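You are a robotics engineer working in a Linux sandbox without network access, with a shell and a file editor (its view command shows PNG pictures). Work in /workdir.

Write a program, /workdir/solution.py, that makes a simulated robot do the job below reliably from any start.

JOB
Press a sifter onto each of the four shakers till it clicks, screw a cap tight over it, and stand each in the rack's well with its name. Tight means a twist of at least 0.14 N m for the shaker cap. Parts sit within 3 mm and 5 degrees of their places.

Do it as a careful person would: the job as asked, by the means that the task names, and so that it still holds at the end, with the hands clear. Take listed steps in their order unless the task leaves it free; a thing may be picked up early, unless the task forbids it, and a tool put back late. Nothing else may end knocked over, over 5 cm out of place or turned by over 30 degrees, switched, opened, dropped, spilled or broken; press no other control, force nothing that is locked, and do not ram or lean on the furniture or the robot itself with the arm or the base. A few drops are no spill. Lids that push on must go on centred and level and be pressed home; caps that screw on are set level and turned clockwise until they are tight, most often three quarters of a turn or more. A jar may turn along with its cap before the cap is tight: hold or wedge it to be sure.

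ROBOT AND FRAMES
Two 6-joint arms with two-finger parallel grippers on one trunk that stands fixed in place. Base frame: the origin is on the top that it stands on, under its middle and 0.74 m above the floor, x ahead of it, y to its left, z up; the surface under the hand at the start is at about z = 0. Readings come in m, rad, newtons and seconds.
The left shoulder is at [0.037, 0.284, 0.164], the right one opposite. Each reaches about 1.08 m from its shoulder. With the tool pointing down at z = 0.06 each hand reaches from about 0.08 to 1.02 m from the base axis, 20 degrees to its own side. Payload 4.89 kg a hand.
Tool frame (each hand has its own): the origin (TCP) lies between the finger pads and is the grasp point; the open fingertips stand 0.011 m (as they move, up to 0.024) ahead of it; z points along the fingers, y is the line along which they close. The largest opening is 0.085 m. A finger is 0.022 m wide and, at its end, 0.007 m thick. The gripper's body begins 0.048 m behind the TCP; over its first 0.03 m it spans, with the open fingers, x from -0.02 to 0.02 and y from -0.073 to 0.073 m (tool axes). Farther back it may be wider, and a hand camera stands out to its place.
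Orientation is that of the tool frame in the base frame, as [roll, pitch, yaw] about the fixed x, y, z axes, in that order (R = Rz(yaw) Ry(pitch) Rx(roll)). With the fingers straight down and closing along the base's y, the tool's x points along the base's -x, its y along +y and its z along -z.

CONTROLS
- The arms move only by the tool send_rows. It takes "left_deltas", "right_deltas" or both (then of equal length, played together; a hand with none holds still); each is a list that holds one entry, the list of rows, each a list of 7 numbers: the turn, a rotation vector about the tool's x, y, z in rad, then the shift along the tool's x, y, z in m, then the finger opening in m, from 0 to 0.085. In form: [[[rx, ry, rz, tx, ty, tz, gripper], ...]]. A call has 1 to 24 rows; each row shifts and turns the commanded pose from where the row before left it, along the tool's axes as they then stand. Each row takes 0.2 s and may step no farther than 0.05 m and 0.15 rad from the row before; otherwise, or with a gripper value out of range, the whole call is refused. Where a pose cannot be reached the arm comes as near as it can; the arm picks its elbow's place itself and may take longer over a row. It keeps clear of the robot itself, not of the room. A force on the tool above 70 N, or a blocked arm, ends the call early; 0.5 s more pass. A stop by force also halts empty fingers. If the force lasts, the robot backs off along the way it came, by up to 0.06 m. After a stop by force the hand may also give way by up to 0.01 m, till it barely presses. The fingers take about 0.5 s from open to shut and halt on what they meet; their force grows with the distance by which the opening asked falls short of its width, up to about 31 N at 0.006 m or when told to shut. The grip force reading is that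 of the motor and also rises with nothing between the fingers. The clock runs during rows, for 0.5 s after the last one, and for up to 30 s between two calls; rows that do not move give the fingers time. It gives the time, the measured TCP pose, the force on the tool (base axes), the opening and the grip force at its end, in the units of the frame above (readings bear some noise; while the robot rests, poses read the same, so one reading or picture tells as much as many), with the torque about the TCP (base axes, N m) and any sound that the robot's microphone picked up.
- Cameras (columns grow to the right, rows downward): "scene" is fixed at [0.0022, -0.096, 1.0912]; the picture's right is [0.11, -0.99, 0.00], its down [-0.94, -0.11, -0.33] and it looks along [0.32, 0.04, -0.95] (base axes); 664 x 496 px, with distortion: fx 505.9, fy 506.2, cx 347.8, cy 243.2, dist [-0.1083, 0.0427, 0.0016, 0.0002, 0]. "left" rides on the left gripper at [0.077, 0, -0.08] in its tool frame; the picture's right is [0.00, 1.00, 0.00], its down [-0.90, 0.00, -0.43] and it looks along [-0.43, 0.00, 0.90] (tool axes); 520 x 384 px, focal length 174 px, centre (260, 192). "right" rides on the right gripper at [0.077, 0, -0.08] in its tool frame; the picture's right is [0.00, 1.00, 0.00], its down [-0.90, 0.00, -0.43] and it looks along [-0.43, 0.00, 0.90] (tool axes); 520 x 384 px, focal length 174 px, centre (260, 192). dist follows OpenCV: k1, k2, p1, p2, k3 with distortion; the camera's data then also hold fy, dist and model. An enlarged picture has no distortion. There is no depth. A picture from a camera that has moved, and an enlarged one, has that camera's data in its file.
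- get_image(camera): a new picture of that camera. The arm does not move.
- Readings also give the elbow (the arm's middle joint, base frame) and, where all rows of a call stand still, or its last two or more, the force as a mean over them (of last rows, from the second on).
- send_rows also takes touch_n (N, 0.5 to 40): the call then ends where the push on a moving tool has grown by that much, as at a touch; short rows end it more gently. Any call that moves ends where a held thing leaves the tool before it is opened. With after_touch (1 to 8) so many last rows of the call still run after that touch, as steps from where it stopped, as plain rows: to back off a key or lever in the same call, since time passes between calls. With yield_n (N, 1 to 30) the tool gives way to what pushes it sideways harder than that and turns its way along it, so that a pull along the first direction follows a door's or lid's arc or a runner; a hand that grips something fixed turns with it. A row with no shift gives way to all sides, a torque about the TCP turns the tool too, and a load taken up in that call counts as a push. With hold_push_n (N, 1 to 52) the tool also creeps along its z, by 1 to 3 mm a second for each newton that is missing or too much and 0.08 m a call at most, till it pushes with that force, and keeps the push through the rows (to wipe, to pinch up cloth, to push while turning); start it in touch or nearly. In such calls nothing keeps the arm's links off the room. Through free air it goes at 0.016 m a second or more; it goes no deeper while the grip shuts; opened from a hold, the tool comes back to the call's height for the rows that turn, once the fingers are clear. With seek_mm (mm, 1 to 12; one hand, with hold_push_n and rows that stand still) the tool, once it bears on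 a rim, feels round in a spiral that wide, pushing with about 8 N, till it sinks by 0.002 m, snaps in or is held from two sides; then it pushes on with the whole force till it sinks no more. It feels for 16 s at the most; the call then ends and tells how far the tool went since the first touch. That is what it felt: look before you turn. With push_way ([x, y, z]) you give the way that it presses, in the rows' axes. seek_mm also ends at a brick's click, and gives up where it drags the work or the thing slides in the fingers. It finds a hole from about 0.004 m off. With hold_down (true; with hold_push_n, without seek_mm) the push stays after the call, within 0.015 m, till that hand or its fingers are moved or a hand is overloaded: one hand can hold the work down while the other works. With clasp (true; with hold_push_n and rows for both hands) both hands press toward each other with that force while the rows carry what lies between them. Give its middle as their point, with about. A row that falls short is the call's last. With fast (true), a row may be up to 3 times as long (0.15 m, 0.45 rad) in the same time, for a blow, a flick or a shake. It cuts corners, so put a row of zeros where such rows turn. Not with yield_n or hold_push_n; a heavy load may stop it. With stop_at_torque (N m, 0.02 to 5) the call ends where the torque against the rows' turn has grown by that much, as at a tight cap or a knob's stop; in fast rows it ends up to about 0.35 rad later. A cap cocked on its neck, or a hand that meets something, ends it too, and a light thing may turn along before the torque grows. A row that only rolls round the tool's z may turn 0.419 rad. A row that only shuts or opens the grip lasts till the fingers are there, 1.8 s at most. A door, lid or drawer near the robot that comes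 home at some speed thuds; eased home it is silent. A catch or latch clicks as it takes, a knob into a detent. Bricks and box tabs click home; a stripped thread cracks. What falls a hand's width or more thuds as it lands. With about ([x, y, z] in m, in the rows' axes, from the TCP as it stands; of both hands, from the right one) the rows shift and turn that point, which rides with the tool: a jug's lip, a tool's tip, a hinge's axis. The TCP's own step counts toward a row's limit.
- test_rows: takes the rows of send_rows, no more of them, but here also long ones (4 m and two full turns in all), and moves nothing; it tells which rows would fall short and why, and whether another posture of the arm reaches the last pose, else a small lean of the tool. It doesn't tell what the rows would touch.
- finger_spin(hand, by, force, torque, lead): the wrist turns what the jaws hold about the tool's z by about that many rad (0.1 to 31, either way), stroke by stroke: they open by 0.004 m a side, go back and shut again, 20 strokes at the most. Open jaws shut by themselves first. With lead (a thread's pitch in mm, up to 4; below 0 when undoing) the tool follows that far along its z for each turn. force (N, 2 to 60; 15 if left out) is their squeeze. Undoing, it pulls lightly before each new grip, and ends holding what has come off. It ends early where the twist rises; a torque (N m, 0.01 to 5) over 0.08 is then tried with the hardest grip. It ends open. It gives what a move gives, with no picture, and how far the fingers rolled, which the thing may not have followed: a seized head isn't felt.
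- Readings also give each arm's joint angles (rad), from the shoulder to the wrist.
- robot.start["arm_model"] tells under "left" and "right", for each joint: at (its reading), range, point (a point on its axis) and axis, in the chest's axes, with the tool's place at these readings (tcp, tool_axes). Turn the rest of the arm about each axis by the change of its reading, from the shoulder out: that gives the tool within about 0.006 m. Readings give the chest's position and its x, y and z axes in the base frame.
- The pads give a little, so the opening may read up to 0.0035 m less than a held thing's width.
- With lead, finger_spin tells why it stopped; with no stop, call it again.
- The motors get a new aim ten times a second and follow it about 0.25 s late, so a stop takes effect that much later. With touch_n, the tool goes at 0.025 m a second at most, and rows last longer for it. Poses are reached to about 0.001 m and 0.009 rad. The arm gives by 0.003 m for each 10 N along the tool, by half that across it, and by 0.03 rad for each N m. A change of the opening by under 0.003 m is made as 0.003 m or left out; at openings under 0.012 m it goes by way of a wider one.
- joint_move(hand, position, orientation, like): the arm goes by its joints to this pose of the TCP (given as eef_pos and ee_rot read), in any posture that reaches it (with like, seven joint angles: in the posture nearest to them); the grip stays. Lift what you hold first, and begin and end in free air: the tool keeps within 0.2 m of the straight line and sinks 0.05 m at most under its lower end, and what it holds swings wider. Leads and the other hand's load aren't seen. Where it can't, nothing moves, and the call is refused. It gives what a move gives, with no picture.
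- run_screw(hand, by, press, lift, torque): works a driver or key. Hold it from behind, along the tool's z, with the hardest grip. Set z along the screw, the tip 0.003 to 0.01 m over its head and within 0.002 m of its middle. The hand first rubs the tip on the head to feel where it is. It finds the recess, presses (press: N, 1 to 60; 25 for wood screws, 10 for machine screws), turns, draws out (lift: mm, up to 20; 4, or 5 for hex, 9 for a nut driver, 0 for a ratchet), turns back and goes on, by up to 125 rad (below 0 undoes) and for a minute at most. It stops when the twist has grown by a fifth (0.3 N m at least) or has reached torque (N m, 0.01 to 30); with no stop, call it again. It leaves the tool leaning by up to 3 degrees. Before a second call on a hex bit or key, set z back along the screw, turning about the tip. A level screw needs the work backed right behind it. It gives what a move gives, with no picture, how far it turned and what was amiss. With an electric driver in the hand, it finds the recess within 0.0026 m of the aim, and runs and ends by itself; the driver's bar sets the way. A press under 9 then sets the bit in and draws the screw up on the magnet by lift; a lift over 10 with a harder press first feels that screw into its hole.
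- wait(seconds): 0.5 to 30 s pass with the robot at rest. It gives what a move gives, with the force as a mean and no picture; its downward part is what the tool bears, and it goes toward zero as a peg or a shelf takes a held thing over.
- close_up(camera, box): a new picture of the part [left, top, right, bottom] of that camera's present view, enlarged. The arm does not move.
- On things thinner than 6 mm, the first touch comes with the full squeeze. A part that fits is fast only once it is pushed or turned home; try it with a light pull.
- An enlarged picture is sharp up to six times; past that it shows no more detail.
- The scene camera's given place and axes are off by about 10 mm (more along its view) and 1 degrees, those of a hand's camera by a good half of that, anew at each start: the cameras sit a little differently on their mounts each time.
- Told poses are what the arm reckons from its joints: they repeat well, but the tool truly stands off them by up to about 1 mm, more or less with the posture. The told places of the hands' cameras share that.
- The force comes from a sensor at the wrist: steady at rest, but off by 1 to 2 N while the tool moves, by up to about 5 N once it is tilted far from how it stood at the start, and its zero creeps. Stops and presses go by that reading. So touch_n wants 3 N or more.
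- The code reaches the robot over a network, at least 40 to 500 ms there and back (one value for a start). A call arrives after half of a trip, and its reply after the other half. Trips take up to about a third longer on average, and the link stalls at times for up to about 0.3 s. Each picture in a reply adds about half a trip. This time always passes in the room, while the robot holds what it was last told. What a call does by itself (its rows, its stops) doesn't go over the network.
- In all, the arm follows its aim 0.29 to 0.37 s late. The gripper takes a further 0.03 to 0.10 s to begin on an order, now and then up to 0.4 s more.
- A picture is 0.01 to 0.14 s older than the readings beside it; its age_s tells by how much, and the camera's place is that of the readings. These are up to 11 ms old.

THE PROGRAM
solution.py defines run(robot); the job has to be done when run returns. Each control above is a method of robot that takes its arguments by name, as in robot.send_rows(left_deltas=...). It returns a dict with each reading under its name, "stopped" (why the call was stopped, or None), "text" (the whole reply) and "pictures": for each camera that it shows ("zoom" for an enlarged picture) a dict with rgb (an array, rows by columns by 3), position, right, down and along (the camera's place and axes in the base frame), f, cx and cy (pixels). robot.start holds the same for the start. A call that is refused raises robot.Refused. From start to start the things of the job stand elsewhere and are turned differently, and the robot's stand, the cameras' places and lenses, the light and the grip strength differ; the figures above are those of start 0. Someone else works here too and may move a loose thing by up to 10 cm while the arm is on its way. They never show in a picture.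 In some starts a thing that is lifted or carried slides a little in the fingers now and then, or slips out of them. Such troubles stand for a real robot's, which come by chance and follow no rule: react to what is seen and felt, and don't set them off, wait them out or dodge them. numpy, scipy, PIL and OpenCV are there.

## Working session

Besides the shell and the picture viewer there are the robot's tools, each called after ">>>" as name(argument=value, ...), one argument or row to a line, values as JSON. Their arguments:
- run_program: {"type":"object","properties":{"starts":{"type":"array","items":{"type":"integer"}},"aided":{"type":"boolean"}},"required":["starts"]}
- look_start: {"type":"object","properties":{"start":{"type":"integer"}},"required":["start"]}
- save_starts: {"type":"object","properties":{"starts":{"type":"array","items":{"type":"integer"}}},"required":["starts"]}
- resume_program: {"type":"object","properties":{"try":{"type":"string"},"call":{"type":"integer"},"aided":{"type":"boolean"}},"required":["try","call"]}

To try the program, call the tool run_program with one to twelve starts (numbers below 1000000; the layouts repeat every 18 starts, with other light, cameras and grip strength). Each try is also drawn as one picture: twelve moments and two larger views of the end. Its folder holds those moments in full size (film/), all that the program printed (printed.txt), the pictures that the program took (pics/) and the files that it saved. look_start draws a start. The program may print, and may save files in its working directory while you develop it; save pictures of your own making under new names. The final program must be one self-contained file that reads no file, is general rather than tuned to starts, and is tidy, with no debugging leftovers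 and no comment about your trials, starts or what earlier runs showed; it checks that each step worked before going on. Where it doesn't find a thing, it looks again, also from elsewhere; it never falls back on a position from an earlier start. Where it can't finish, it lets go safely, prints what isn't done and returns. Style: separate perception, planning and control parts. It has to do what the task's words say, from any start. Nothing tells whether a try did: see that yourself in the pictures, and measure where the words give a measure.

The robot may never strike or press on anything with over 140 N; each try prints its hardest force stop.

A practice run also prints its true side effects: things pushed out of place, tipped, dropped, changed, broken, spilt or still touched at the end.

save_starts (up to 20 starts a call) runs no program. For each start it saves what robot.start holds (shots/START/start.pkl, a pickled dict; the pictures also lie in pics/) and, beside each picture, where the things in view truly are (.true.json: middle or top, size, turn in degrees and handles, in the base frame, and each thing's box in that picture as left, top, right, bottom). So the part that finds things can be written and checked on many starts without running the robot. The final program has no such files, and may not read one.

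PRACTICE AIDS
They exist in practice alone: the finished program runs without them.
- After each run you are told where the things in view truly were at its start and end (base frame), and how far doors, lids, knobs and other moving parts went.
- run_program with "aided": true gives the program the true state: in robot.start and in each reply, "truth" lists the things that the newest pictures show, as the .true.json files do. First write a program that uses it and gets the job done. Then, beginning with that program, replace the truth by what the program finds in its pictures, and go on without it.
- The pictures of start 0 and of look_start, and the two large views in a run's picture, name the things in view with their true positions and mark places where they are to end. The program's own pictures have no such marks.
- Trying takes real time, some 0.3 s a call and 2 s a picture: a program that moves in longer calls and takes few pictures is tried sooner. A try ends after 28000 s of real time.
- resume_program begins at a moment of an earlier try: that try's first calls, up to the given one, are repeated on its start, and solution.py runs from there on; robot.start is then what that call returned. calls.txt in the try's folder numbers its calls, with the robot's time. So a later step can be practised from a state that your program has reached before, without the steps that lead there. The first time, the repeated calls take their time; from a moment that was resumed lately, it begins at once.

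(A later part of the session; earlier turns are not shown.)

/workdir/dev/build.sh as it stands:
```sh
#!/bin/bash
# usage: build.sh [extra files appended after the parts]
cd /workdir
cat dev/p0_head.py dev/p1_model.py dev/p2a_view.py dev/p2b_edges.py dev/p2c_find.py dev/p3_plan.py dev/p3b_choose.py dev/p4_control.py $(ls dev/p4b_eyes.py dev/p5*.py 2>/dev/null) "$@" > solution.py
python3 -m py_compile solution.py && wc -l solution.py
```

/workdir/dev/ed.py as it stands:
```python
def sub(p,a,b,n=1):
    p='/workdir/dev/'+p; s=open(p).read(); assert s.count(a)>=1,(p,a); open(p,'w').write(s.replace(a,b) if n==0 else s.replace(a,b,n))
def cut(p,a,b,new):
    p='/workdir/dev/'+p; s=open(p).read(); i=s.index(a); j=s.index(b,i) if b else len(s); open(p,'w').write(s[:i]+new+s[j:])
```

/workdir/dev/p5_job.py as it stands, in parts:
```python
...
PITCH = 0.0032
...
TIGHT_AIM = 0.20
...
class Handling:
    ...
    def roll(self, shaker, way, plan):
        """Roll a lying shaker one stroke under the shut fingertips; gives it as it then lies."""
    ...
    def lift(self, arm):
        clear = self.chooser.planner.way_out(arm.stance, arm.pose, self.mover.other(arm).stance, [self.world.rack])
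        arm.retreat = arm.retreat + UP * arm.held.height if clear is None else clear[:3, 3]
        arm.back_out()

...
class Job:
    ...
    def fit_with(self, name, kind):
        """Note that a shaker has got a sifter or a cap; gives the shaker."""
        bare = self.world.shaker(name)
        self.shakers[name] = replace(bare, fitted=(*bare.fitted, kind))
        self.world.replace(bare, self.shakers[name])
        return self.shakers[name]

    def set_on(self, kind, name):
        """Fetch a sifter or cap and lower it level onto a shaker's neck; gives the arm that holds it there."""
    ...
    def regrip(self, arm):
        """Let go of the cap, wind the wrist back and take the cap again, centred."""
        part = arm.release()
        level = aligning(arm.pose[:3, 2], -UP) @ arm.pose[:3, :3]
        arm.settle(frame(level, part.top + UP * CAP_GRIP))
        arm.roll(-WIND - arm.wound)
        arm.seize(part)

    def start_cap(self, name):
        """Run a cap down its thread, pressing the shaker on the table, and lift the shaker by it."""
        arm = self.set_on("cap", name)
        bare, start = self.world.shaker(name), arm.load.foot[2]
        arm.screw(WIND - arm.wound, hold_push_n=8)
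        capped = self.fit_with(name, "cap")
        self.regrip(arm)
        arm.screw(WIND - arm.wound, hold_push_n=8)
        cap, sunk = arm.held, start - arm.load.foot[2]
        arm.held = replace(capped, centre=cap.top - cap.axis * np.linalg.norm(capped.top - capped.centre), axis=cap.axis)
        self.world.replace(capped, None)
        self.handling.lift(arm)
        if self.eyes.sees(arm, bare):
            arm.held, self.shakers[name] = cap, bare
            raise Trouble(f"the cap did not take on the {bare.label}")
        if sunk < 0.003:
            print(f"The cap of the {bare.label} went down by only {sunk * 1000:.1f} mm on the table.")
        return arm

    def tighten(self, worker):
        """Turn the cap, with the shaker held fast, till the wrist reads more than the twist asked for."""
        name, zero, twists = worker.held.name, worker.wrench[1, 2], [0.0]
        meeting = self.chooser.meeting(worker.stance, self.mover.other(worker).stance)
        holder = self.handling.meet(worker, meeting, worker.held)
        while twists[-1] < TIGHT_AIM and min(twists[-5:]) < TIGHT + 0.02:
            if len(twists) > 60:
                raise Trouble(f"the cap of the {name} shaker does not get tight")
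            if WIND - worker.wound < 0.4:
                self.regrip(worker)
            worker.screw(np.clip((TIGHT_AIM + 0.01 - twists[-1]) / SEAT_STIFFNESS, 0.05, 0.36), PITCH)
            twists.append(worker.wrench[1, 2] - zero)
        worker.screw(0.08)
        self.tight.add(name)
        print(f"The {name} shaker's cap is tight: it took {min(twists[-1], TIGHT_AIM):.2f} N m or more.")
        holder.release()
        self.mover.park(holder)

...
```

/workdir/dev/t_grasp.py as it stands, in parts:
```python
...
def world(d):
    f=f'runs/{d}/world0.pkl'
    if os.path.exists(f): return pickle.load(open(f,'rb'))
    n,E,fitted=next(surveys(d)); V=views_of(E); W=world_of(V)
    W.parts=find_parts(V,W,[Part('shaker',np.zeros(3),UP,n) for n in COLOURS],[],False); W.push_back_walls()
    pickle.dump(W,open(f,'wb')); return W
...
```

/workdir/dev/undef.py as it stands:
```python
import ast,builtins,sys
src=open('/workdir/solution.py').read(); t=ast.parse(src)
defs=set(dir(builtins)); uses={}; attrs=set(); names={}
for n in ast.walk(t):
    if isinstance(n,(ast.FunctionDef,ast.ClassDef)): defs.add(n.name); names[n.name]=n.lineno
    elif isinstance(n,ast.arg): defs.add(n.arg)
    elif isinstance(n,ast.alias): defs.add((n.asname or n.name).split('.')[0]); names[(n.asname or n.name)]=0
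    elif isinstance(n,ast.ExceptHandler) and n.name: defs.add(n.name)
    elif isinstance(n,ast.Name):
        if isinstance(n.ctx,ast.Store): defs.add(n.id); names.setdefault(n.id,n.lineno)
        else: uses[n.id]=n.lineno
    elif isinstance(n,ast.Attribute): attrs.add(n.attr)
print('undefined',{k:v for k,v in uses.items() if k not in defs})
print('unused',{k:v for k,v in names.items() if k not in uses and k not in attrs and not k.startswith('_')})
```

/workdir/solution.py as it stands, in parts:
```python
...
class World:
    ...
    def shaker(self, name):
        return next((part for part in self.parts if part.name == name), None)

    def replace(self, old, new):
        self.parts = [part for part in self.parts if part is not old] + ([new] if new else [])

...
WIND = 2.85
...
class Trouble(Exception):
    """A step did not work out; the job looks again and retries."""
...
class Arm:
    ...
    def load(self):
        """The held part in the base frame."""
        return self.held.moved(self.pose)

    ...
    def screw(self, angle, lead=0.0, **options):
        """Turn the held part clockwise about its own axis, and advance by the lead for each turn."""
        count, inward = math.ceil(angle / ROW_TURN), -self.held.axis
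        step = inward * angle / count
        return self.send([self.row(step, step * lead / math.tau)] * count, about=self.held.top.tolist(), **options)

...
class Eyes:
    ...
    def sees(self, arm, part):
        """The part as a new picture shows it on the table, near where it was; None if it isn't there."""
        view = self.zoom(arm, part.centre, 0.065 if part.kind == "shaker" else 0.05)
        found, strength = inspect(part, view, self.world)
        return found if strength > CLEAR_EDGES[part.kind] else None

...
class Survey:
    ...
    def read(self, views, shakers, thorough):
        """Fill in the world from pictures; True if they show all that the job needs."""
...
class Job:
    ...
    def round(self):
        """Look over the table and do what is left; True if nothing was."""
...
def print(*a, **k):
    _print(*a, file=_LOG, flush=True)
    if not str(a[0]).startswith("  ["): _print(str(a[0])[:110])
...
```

```bash
cd /workdir; awk '$1>=137 && $1<=144' runs/029_start99/moves.txt | cut -c1-280; sed -n 137,143p runs/029_start99/calls.txt; grep seize runs/029_start99/log.txt | head -3
cat > dev/x_twist.py <<'E'
import numpy as np
def run(robot):
    r = robot.start
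    side = max(("left", "right"), key=lambda s: r[s + "_eef_pos"][2]); other = "left" if side == "right" else "right"
    go = lambda rows: robot.send_rows(**{side + "_deltas": [rows]})
    still = [0, 0, 0, 0, 0, 0, 0.0]
    total = 0
    for k in range(22):
        a = 0.07; total += a
        R = [go([[0, 0, a, 0, 0, a * 0.0032 / 6.283, 0.0]])] + [go([still]) for _ in range(4)] + [go([still] * 4)]
        print(f"{total:.2f} yaw {R[-1][side + '_ee_rot'][2]:.3f} W", [x[side + "_wrist_torque"][2] for x in R], "H", [x[other + "_wrist_torque"][2] for x in R], [l[:60] for x in R for l in x["text"].splitlines() if l.startswith("heard")])
        if k == 0: print([l for l in R[-1]["text"].splitlines() if "mean" in l], [k for k in R[-1] if "mean" in k])
E
cp dev/x_twist.py solution.py
```

```text
137 271.7 right 1 sum [0.0, 0.0, 0.0, 0.0, 0.0, 0.0] 0.0 {} -> [0.3217, -0.0033, 0.1822] [-0.733, -1.562, -0.316] [2.3, -2.4, 0.3] [0.15, 0.03, -0.2] 0.0436
138 273.0 left 3 sum [0.0009, 0.0004, 0.36, 0.0, 0.0, 0.0002] 0.0 {'about': [0.0001372315293128697, -0.00012943070970985218, 0.0028628934169636633]} -> [0.3192, 0.0004, 0.2483] [3.138, 0.0, -1.667] [-2.6, 0.1, -2.5] [-0.02, 0.08, 0.03] 0.0444
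139 274.3 left 3 sum [0.0008, 0.0003, 0.34, 0.0, 0.0, 0.0002] 0.0 {'about': [0.0001372315293128697, -0.00012943070970985218, 0.0028628934169636633]} -> [0.3193, 0.0004, 0.248] [-3.138, -0.002, -2.006] [-2.9, 0.9, -1.9] [-0.08, 0.0, 0.01] 0.0444
140 275.7 left 3 sum [0.0009, 0.0004, 0.36, 0.0, 0.0, 0.0002] 0.0 {'about': [0.0001372315293128697, -0.00012943070970985218, 0.0028628934169636633]} -> [0.3197, 0.0009, 0.2479] [-3.136, -0.004, -2.365] [-2.9, -1.3, -3.7] [0.04, 0.0, 0.01] 0.0444
141 277.0 left 3 sum [0.0009, 0.0004, 0.36, 0.0, 0.0, 0.0002] 0.0 {'about': [0.0001372315293128697, -0.00012943070970985218, 0.0028628934169636633]} -> [0.3193, 0.0007, 0.2476] [-3.136, 0.0, -2.725] [-4.0, 2.4, 3.5] [0.12, 0.01, 0.02] 0.0444
142 278.3 left 3 sum [0.0009, 0.0004, 0.36, 0.0, 0.0, 0.0002] 0.0 {'about': [0.0001372315293128697, -0.00012943070970985218, 0.0028628934169636633]} -> [0.3207, 0.0009, 0.2474] [-3.14, 0.002, -3.065] [0.0, 0.7, 0.3] [0.05, 0.06, 0.73] 0.044
143 279.2 left 1 sum [0.0002, 0.0001, 0.08, 0.0, 0.0, 0.0] 0.0 {'about': [0.0001372315293128697, -0.00012943070970985218, 0.0028628934169636633]} -> [0.3207, 0.001, 0.2473] [-3.138, 0.004, -3.138] [-0.4, -0.7, 0.3] [0.04, -0.07, 0.87] 0.044
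144 280.3 right 1 sum [0.0, 0.0, 0.0, 0.0, 0.0, 0.0] 0.059 {} -> [0.3216, -0.0036, 0.1817] [-1.302, -1.566, 0.251] [-0.3, -3.3, -0.7] [0.23, 0.02, -0.19] 0.0596
137 271.7 s send_rows
138 273.0 s send_rows
139 274.3 s send_rows
140 275.7 s send_rows
141 277.0 s send_rows
142 278.3 s send_rows
143 279.2 s send_rows
  [58 t105] seize right salt shaker gap 0.0436 gf 28.4 lean 0.00
  [75 t143] seize right sifter gap 0.0376 gf 28.2 lean 0.00
  [103 t193] seize left cap gap 0.044 gf 28.0 lean 0.01
```

>>> resume_program(
  try="029_start99",
  call=140,
)

```text
start 99: the program ran to its end; ended at 411 s after 132 calls; force stops 0; side effects: shaker salt is still touched; shaker pepper cap is still touched; picture: runs/032_start99/film.png
truly, at the start (base frame, m): shaker rack middle [0.37, -0.037, 0.014], turned -76.0 degrees; salt shaker middle [0.435, -0.288, 0.05], turned -114.0 degrees; pepper shaker middle [0.232, -0.113, 0.04], turned 139.0 degrees; garlic shaker middle [0.203, -0.451, 0.04], turned -9.0 degrees; cayenne shaker middle [0.463, 0.214, 0.05], turned -82.0 degrees; sifter middle [0.36, -0.47, 0.015], turned -84.0 degrees; shaker cap middle [0.249, -0.263, 0.012], turned 161.0 degrees; sifter middle [0.525, 0.32, 0.012], turned 85.0 degrees; shaker cap middle [0.427, 0.323, 0.022], turned 136.0 degrees; sifter middle [0.199, -0.35, 0.013], turned -85.0 degrees; shaker cap middle [0.545, -0.338, 0.012], turned 35.0 degrees; sifter middle [0.153, 0.147, 0.005], turned -30.0 degrees; shaker cap middle [0.266, 0.439, 0.017], turned -136.0 degrees; leaflet middle [0.604, -0.046, 0.133], turned -91.0 degrees; green board middle [0.372, -0.387, 0.005], turned -75.0 degrees; green board middle [0.356, 0.276, 0.005], turned -100.0 degrees
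truly, at the end (base frame, m): shaker rack middle [0.37, -0.037, 0.014], turned -76.0 degrees; salt shaker middle [0.319, 0.001, 0.199], turned -147.0 degrees; pepper shaker middle [0.232, -0.113, 0.04], turned 139.0 degrees; garlic shaker middle [0.203, -0.451, 0.04], turned -9.0 degrees; cayenne shaker middle [0.463, 0.214, 0.05], turned -82.0 degrees; sifter middle [0.319, 0.001, 0.236], turned -76.0 degrees; shaker cap middle [0.249, -0.263, 0.012], turned 161.0 degrees; sifter middle [0.525, 0.32, 0.012], turned 85.0 degrees; shaker cap middle [0.319, 0.001, 0.232], turned -171.0 degrees; sifter middle [0.199, -0.35, 0.013], turned -85.0 degrees; shaker cap middle [0.545, -0.338, 0.012], turned 35.0 degrees; shaker cap middle [0.266, 0.439, 0.017], turned -136.0 degrees; leaflet middle [0.604, -0.046, 0.133], turned -91.0 degrees; green board middle [0.356, 0.276, 0.005], turned -100.0 degrees; green board middle [0.372, -0.387, 0.005], turned -75.0 degrees
0.07 yaw -2.433 W [0.02, -0.05, 0.01, 0.02, -0.01, -0.01] H [-0.31, -0.2, -0.25, -0.3, -0.27, -0.22] []
['left_mean force: [-3.66, 0.91, -1.16]', 'right_mean force: [3.06, -4.59, 0.95]'] ['left_mean force', 'right_mean force']
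0.14 yaw -2.507 W [0.04, -0.04, 0.0, 0.0, 0.0, 0.0] H [-0.42, -0.17, -0.33, -0.35, -0.35, -0.34] []
0.21 yaw -2.576 W [0.09, 0.09, 0.04, -0.02, 0.04, 0.05] H [-0.44, -0.42, -0.38, -0.12, -0.37, -0.35] []
0.28 yaw -2.644 W [0.03, 0.12, -0.07, 0.01, 0.0, 0.0] H [-0.24, -0.45, -0.24, -0.34, -0.28, -0.31] []
0.35 yaw -2.715 W [-0.02, -0.13, 0.12, -0.14, 0.03, 0.02] H [-0.1, 0.03, -0.45, -0.09, -0.34, -0.4] []
0.42 yaw -2.782 W [0.2, 0.1, -0.04, -0.01, 0.01, 0.08] H [-0.6, -0.42, -0.14, -0.36, -0.26, -0.3] []
0.49 yaw -2.857 W [0.16, -0.13, -0.16, 0.08, 0.18, -0.23] H [-0.36, -0.07, -0.06, -0.36, -0.54, 0.06] []
0.56 yaw -2.925 W [0.23, 0.15, 0.17, 0.17, -0.06, -0.03] H [-0.5, -0.4, -0.4, -0.48, -0.28, -0.16] []
0.63 yaw -2.997 W [0.25, -0.02, 0.34, -0.09, 0.18, 0.14] H [-0.51, -0.1, -0.68, -0.18, -0.46, -0.49] []
0.70 yaw -3.070 W [0.48, 0.36, 0.54, 0.08, -0.11, 0.06] H [-0.78, -0.51, -0.81, -0.21, -0.04, -0.39] []
0.77 yaw 3.142 W [0.86, 0.87, 0.8, 0.66, 0.81, 0.72] H [-1.15, -1.13, -1.08, -0.88, -1.05, -0.98] []
0.84 yaw 3.068 W [0.93, 0.88, 0.84, 0.85, 0.67, 0.23] H [-1.24, -1.23, -1.12, -1.12, -0.93, -0.42] []
0.91 yaw 3.002 W [0.63, 0.59, 0.57, 0.49, 0.16, -0.13] H [-0.89, -0.83, -0.78, -0.86, -0.45, -0.03] []
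0.98 yaw 2.939 W [0.56, 0.54, 0.53, 0.09, 0.36, 0.36] H [-0.78, -0.73, -0.85, -0.35, -0.66, -0.65] []
1.05 yaw 2.864 W [0.56, 0.49, 0.4, 0.32, 0.39, 0.15] H [-0.82, -0.78, -0.62, -0.57, -0.69, -0.34] []
1.12 yaw 2.791 W [0.35, 0.37, 0.15, 0.32, 0.0, 0.22] H [-0.62, -0.69, -0.41, -0.64, -0.23, -0.54] []
1.19 yaw 2.722 W [0.6, 0.59, -0.02, -0.07, -0.09, 0.18] H [-0.9, -0.87, -0.24, -0.09, -0.09, -0.42] []
1.26 yaw 2.665 W [0.83, 0.78, 0.78, 0.46, 0.23, 0.17] H [-1.08, -1.02, -1.0, -0.69, -0.41, -0.4] []
1.33 yaw 2.592 W [0.68, 0.46, 0.63, 0.65, 0.26, 0.25] H [-0.84, -0.68, -0.8, -0.97, -0.51, -0.42] []
1.40 yaw 2.519 W [0.57, 0.55, 0.46, 0.54, 0.49, 0.18] H [-0.79, -0.83, -0.72, -0.82, -0.77, -0.41] []
1.47 yaw 2.447 W [0.44, 0.43, 0.43, 0.33, 0.41, 0.18] H [-0.84, -0.83, -0.85, -0.68, -0.77, -0.42] []
1.54 yaw 2.374 W [0.46, 0.5, 0.48, 0.46, 0.29, 0.04] H [-0.8, -0.83, -0.82, -0.77, -0.61, -0.24] []
```

```bash
cd /workdir && printf 'def run(robot):\n    robot.get_image(camera="scene")\n' > solution.py
```

```text
(no output)
```

>>> resume_program(
  try="029_start99",
  call=140,
)

```text
start 99: the program ran to its end; ended at 276 s after 1 calls; force stops 0; side effects: shaker salt is still touched; shaker pepper cap is still touched; picture: runs/033_start99/film.png
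truly, at the start (base frame, m): shaker rack middle [0.37, -0.037, 0.014], turned -76.0 degrees; salt shaker middle [0.435, -0.288, 0.05], turned -114.0 degrees; pepper shaker middle [0.232, -0.113, 0.04], turned 139.0 degrees; garlic shaker middle [0.203, -0.451, 0.04], turned -9.0 degrees; cayenne shaker middle [0.463, 0.214, 0.05], turned -82.0 degrees; sifter middle [0.36, -0.47, 0.015], turned -84.0 degrees; shaker cap middle [0.249, -0.263, 0.012], turned 161.0 degrees; sifter middle [0.525, 0.32, 0.012], turned 85.0 degrees; shaker cap middle [0.427, 0.323, 0.022], turned 136.0 degrees; sifter middle [0.199, -0.35, 0.013], turned -85.0 degrees; shaker cap middle [0.545, -0.338, 0.012], turned 35.0 degrees; sifter middle [0.153, 0.147, 0.005], turned -30.0 degrees; shaker cap middle [0.266, 0.439, 0.017], turned -136.0 degrees; leaflet middle [0.604, -0.046, 0.133], turned -91.0 degrees; green board middle [0.372, -0.387, 0.005], turned -75.0 degrees; green board middle [0.356, 0.276, 0.005], turned -100.0 degrees
truly, at the end (base frame, m): shaker rack middle [0.37, -0.037, 0.014], turned -76.0 degrees; salt shaker middle [0.32, 0.001, 0.199], turned -140.0 degrees; pepper shaker middle [0.232, -0.113, 0.04], turned 139.0 degrees; garlic shaker middle [0.203, -0.451, 0.04], turned -9.0 degrees; cayenne shaker middle [0.463, 0.214, 0.05], turned -82.0 degrees; shaker cap middle [0.249, -0.263, 0.012], turned 161.0 degrees; sifter middle [0.525, 0.32, 0.012], turned 85.0 degrees; shaker cap middle [0.32, 0.001, 0.233], turned -132.0 degrees; sifter middle [0.199, -0.35, 0.013], turned -85.0 degrees; shaker cap middle [0.545, -0.338, 0.012], turned 35.0 degrees; sifter middle [0.153, 0.147, 0.005], turned -30.0 degrees; shaker cap middle [0.266, 0.439, 0.017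], turned -136.0 degrees; leaflet middle [0.604, -0.046, 0.133], turned -91.0 degrees; green board middle [0.356, 0.276, 0.005], turned -100.0 degrees; green board middle [0.372, -0.387, 0.005], turned -75.0 degrees
```

```bash
cd /workdir && sed -i 's/for k in range(22)/for k in range(16)/; /if k == 0/d' dev/x_twist.py && cp dev/x_twist.py solution.py
```

```text
(no output)
```

>>> resume_program(
  try="029_start102",
  call=128,
)

```text
start 102: the program ran to its end; ended at 439 s after 96 calls; force stops 0; side effects: shaker salt is still touched; shaker salt cap is still touched; picture: runs/034_start102/film.png
truly, at the start (base frame, m): shaker rack middle [0.345, -0.011, 0.014], turned -89.0 degrees; salt shaker middle [0.385, -0.486, 0.04], turned -87.0 degrees; pepper shaker middle [0.243, 0.089, 0.04], turned -83.0 degrees; garlic shaker middle [0.474, -0.246, 0.05], turned 19.0 degrees; cayenne shaker middle [0.482, 0.383, 0.05], turned 48.0 degrees; sifter middle [0.279, -0.486, 0.012], turned 79.0 degrees; shaker cap middle [0.551, -0.357, 0.022], turned -135.0 degrees; sifter middle [0.3, 0.199, 0.015], turned 14.0 degrees; shaker cap middle [0.264, 0.382, 0.022], turned 77.0 degrees; sifter middle [0.187, -0.088, 0.005], turned 11.0 degrees; shaker cap middle [0.236, -0.258, 0.022], turned -12.0 degrees; sifter middle [0.147, 0.102, 0.005], turned -171.0 degrees; shaker cap middle [0.549, 0.246, 0.012], turned -75.0 degrees; leaflet middle [0.62, -0.012, 0.133], turned -90.0 degrees; green board middle [0.384, -0.328, 0.005], turned -70.0 degrees; green board middle [0.373, 0.293, 0.005], turned -103.0 degrees
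truly, at the end (base frame, m): shaker rack middle [0.345, -0.011, 0.014], turned -89.0 degrees; salt shaker middle [0.321, 0.0, 0.2], turned -64.0 degrees; pepper shaker middle [0.243, 0.089, 0.04], turned -83.0 degrees; garlic shaker middle [0.474, -0.246, 0.05], turned 19.0 degrees; cayenne shaker middle [0.482, 0.383, 0.05], turned 48.0 degrees; shaker cap middle [0.32, 0.0, 0.234], turned 2.0 degrees; sifter middle [0.3, 0.199, 0.015], turned 14.0 degrees; shaker cap middle [0.264, 0.382, 0.022], turned 77.0 degrees; shaker cap middle [0.236, -0.258, 0.022], turned -12.0 degrees; sifter middle [0.147, 0.102, 0.005], turned -171.0 degrees; shaker cap middle [0.549, 0.246, 0.012], turned -75.0 degrees; leaflet middle [0.62, -0.012, 0.133], turned -90.0 degrees; green board middle [0.373, 0.293, 0.005], turned -103.0 degrees; green board middle [0.384, -0.328, 0.005], turned -70.0 degrees
0.07 yaw -0.167 W [0.05, 0.04, 0.05, 0.04, 0.04, 0.04] H [-0.43, -0.42, -0.42, -0.44, -0.42, -0.45] []
0.14 yaw -0.241 W [0.04, 0.04, 0.03, 0.04, 0.04, 0.03] H [-0.41, -0.4, -0.4, -0.41, -0.39, -0.42] []
0.21 yaw -0.309 W [0.05, 0.04, 0.03, 0.04, 0.04, 0.05] H [-0.42, -0.43, -0.44, -0.43, -0.44, -0.44] []
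0.28 yaw -0.382 W [0.06, 0.06, 0.06, 0.06, 0.05, 0.05] H [-0.46, -0.47, -0.43, -0.44, -0.44, -0.41] []
0.35 yaw -0.449 W [0.06, 0.06, 0.06, 0.05, 0.05, 0.06] H [-0.45, -0.45, -0.43, -0.44, -0.44, -0.4] []
0.42 yaw -0.524 W [0.06, 0.04, 0.05, 0.05, 0.04, 0.05] H [-0.47, -0.44, -0.44, -0.44, -0.44, -0.45] []
0.49 yaw -0.588 W [0.1, 0.09, 0.09, 0.09, 0.09, 0.09] H [-0.48, -0.5, -0.49, -0.49, -0.49, -0.51] []
0.56 yaw -0.658 W [0.13, 0.13, 0.12, 0.13, 0.1, 0.1] H [-0.52, -0.51, -0.48, -0.54, -0.49, -0.46] []
0.63 yaw -0.732 W [0.16, 0.16, 0.15, 0.12, 0.16, 0.13] H [-0.56, -0.53, -0.51, -0.5, -0.57, -0.49] []
0.70 yaw -0.799 W [0.21, 0.18, 0.17, 0.22, 0.18, 0.2] H [-0.61, -0.58, -0.51, -0.61, -0.56, -0.58] []
0.77 yaw -0.869 W [0.25, 0.25, 0.22, 0.18, 0.17, 0.16] H [-0.61, -0.62, -0.61, -0.55, -0.58, -0.57] []
0.84 yaw -0.941 W [0.27, 0.26, 0.27, 0.18, 0.2, 0.16] H [-0.6, -0.64, -0.67, -0.59, -0.59, -0.55] []
0.91 yaw -1.018 W [0.23, 0.01, -0.01, 0.0, -0.07, 0.0] H [-0.66, -0.24, -0.35, -0.37, -0.23, -0.33] []
0.98 yaw -1.089 W [0.49, 0.39, -0.02, 0.19, 0.04, -0.1] H [-0.79, -0.73, -0.26, -0.54, -0.45, -0.1] []
1.05 yaw -1.156 W [0.51, 0.15, 0.16, 0.03, 0.01, 0.0] H [-0.82, -0.46, -0.63, -0.41, -0.37, -0.36] []
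1.12 yaw -1.223 W [0.36, -0.02, -0.04, -0.05, 0.03, -0.03] H [-0.64, -0.34, -0.26, -0.27, -0.37, -0.32] []
```

```bash
cd /workdir && printf 'def run(robot):\n    robot.get_image(camera="scene")\n' > solution.py
```

```text
(no output)
```

>>> resume_program(
  try="029_start102",
  call=128,
)

```text
start 102: the program ran to its end; ended at 312 s after 1 calls; force stops 0; side effects: shaker salt is still touched; shaker salt cap is still touched; picture: runs/035_start102/film.png
truly, at the start (base frame, m): shaker rack middle [0.345, -0.011, 0.014], turned -89.0 degrees; salt shaker middle [0.385, -0.486, 0.04], turned -87.0 degrees; pepper shaker middle [0.243, 0.089, 0.04], turned -83.0 degrees; garlic shaker middle [0.474, -0.246, 0.05], turned 19.0 degrees; cayenne shaker middle [0.482, 0.383, 0.05], turned 48.0 degrees; sifter middle [0.279, -0.486, 0.012], turned 79.0 degrees; shaker cap middle [0.551, -0.357, 0.022], turned -135.0 degrees; sifter middle [0.3, 0.199, 0.015], turned 14.0 degrees; shaker cap middle [0.264, 0.382, 0.022], turned 77.0 degrees; sifter middle [0.187, -0.088, 0.005], turned 11.0 degrees; shaker cap middle [0.236, -0.258, 0.022], turned -12.0 degrees; sifter middle [0.147, 0.102, 0.005], turned -171.0 degrees; shaker cap middle [0.549, 0.246, 0.012], turned -75.0 degrees; leaflet middle [0.62, -0.012, 0.133], turned -90.0 degrees; green board middle [0.384, -0.328, 0.005], turned -70.0 degrees; green board middle [0.373, 0.293, 0.005], turned -103.0 degrees
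truly, at the end (base frame, m): shaker rack middle [0.345, -0.011, 0.014], turned -89.0 degrees; salt shaker middle [0.321, 0.0, 0.2], turned -58.0 degrees; pepper shaker middle [0.243, 0.089, 0.04], turned -83.0 degrees; garlic shaker middle [0.474, -0.246, 0.05], turned 19.0 degrees; cayenne shaker middle [0.482, 0.383, 0.05], turned 48.0 degrees; sifter middle [0.279, -0.486, 0.012], turned 79.0 degrees; shaker cap middle [0.321, 0.0, 0.234], turned 58.0 degrees; sifter middle [0.3, 0.199, 0.015], turned 14.0 degrees; shaker cap middle [0.264, 0.382, 0.022], turned 77.0 degrees; shaker cap middle [0.236, -0.258, 0.022], turned -12.0 degrees; sifter middle [0.147, 0.102, 0.005], turned -171.0 degrees; shaker cap middle [0.549, 0.246, 0.012], turned -75.0 degrees; leaflet middle [0.62, -0.012, 0.133], turned -90.0 degrees; green board middle [0.373, 0.293, 0.005], turned -103.0 degrees; green board middle [0.384, -0.328, 0.005], turned -70.0 degrees
```

```bash
cd /workdir; grep -l "went down by only" runs/*/log.txt | head; python3 - <<'E'
import re,glob,numpy as np
out=[]
for f in sorted(glob.glob('/workdir/runs/0[23][0-9]_*/log.txt')):
    if f[14:17]<'026': continue
    foot=None; tops=[]
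    for l in open(f):
        if m:=re.search(r'touch True cap foot \[.*?, .*?, (.*?)\]',l): foot=float(m[1]); tops=[]
        if foot and (m:=re.search(r'screw 5.*top \[.*?, .*?, (.*?)\]',l)):
            tops.append(float(m[1]))
            if len(tops)==2: out.append((foot+23-tops[0],foot+23-tops[1],tops[1]))
out=np.array(out); print(len(out)); print(np.percentile(out,[0,1,5,50,95,100],axis=0).round(1))
E
```

```text
236
[[ 2.3  4.8 83.5]
 [ 2.3  4.9 84.5]
 [ 2.4  5.  85.5]
 [ 2.7  5.5 86.1]
 [ 3.1  5.9 95.8]
 [ 3.7  6.6 97.1]]
```

```bash
cd /workdir && python3 - <<'E'
exec(open('/workdir/dev/ed.py').read())
cut('p5_job.py','    def start_cap(self, name):','    def tighten(self, worker):','''    def start_cap(self, name):
        """Run a cap down its thread, pressing the shaker on the table, and lift the shaker by it.

        A cap that does not go down is turned back, so that it comes away alone.
        """
        arm = self.set_on("cap", name)
        bare, start = self.world.shaker(name), arm.load.foot[2]
        arm.screw(WIND - arm.wound, hold_push_n=8)
        capped = self.fit_with(name, "cap")
        self.regrip(arm)
        arm.screw(WIND - arm.wound, hold_push_n=8)
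        if start - arm.load.foot[2] < PITCH:
            arm.roll(-WIND - arm.wound)
        cap = arm.held
        arm.held = replace(capped, centre=cap.top - cap.axis * np.linalg.norm(capped.top - capped.centre), axis=cap.axis)
        self.world.replace(capped, None)
        self.handling.lift(arm)
        if self.eyes.sees(arm, bare):
            arm.held, self.shakers[name] = cap, bare
            raise Trouble(f"the cap did not take on the {bare.label}")
        return arm

''')
sub('p5_job.py','(TIGHT_AIM + 0.01 - twists[-1])','(TIGHT_AIM + 0.01 - max(twists))')
E
dev/build.sh && python3 dev/undef.py; sed -n 1,60p solution.py; grep -n "#" solution.py | grep -v "====" | head -30; awk 'length>130' solution.py | wc -l
```

```text
2559 solution.py
undefined {}
unused {}
"""Assemble the shaker set: sifter on, cap screwed tight, shaker into its well.

Parts of the program:
  model       sizes of the things, arm kinematics and body shapes
  perception  finding and measuring things with the hand cameras
  planning    collision checks, grasps, free spots and paths
  control     moves, grips and touches of the two arms
  job         the steps of the job, each with its check
"""
import collections
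import contextlib
import functools
import itertools
import math
from dataclasses import dataclass, field, replace

import cv2
import numpy as np
from scipy import ndimage
from scipy.optimize import least_squares
from scipy.sparse.csgraph import dijkstra
from scipy.spatial.transform import Rotation


# ============================================================================
# Model
# ============================================================================

SIDES = ("left", "right")
UP = np.array([0.0, 0.0, 1.0])
FULL_OPEN = 0.085
RELEASE = 0.014
BOARD = 0.010
CORNER = 0.012
RADIUS = {"shaker": 0.022, "sifter": 0.019, "cap": 0.0225}
HEIGHT = {"shaker": 0.080, "sifter": 0.010, "cap": 0.023}
BORE = {"sifter": 0.01725, "cap": 0.0192}
RISE = {"sifter": 0.002, "cap": 0.0035}
RACK = np.array([0.092, 0.264, 0.028])
WELLS = np.array([(0.010, y, RACK[2]) for y in (0.096, 0.032, -0.032, -0.096)])
WELL_FLOOR = 0.008
LEAFLET_LEAN = 0.47
CAMERA = np.array([0.077, 0.0, -0.08])


def unit(v):
    v = np.asarray(v, float)
    return v / np.linalg.norm(v, axis=-1, keepdims=True)


def turn(vector):
    return Rotation.from_rotvec(vector).as_matrix()


def turn_vector(matrix):
    return Rotation.from_matrix(matrix).as_rotvec()


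def heading(angle):
    return np.array([math.cos(angle), math.sin(angle), 0.0])
26:# Model
386:# Perception
389:# Surfaces as log brightness, red over green and blue over green, relative to the table's wood: mean and spread.
404:# Label and filling of each shaker; the rack's tags have the labels' colours.
1143:# Planning
1356:# Ways to hold an upright part: the fingertips' height above its foot, how far they reach past its axis, and a cost.
1717:# Control
1986:# Looking
2158:# Job
2163:# Height of a sifter's or cap's lower edge above the shaker's foot when it has found the neck.
0
```

```bash
cd /workdir && cp solution.py dev/final_v1.py && md5sum solution.py && tail -4 solution.py
```

```text
1d195d2f1683d0742d591bff69e5f5d1  solution.py


def run(robot):
    Job(robot).run()
```

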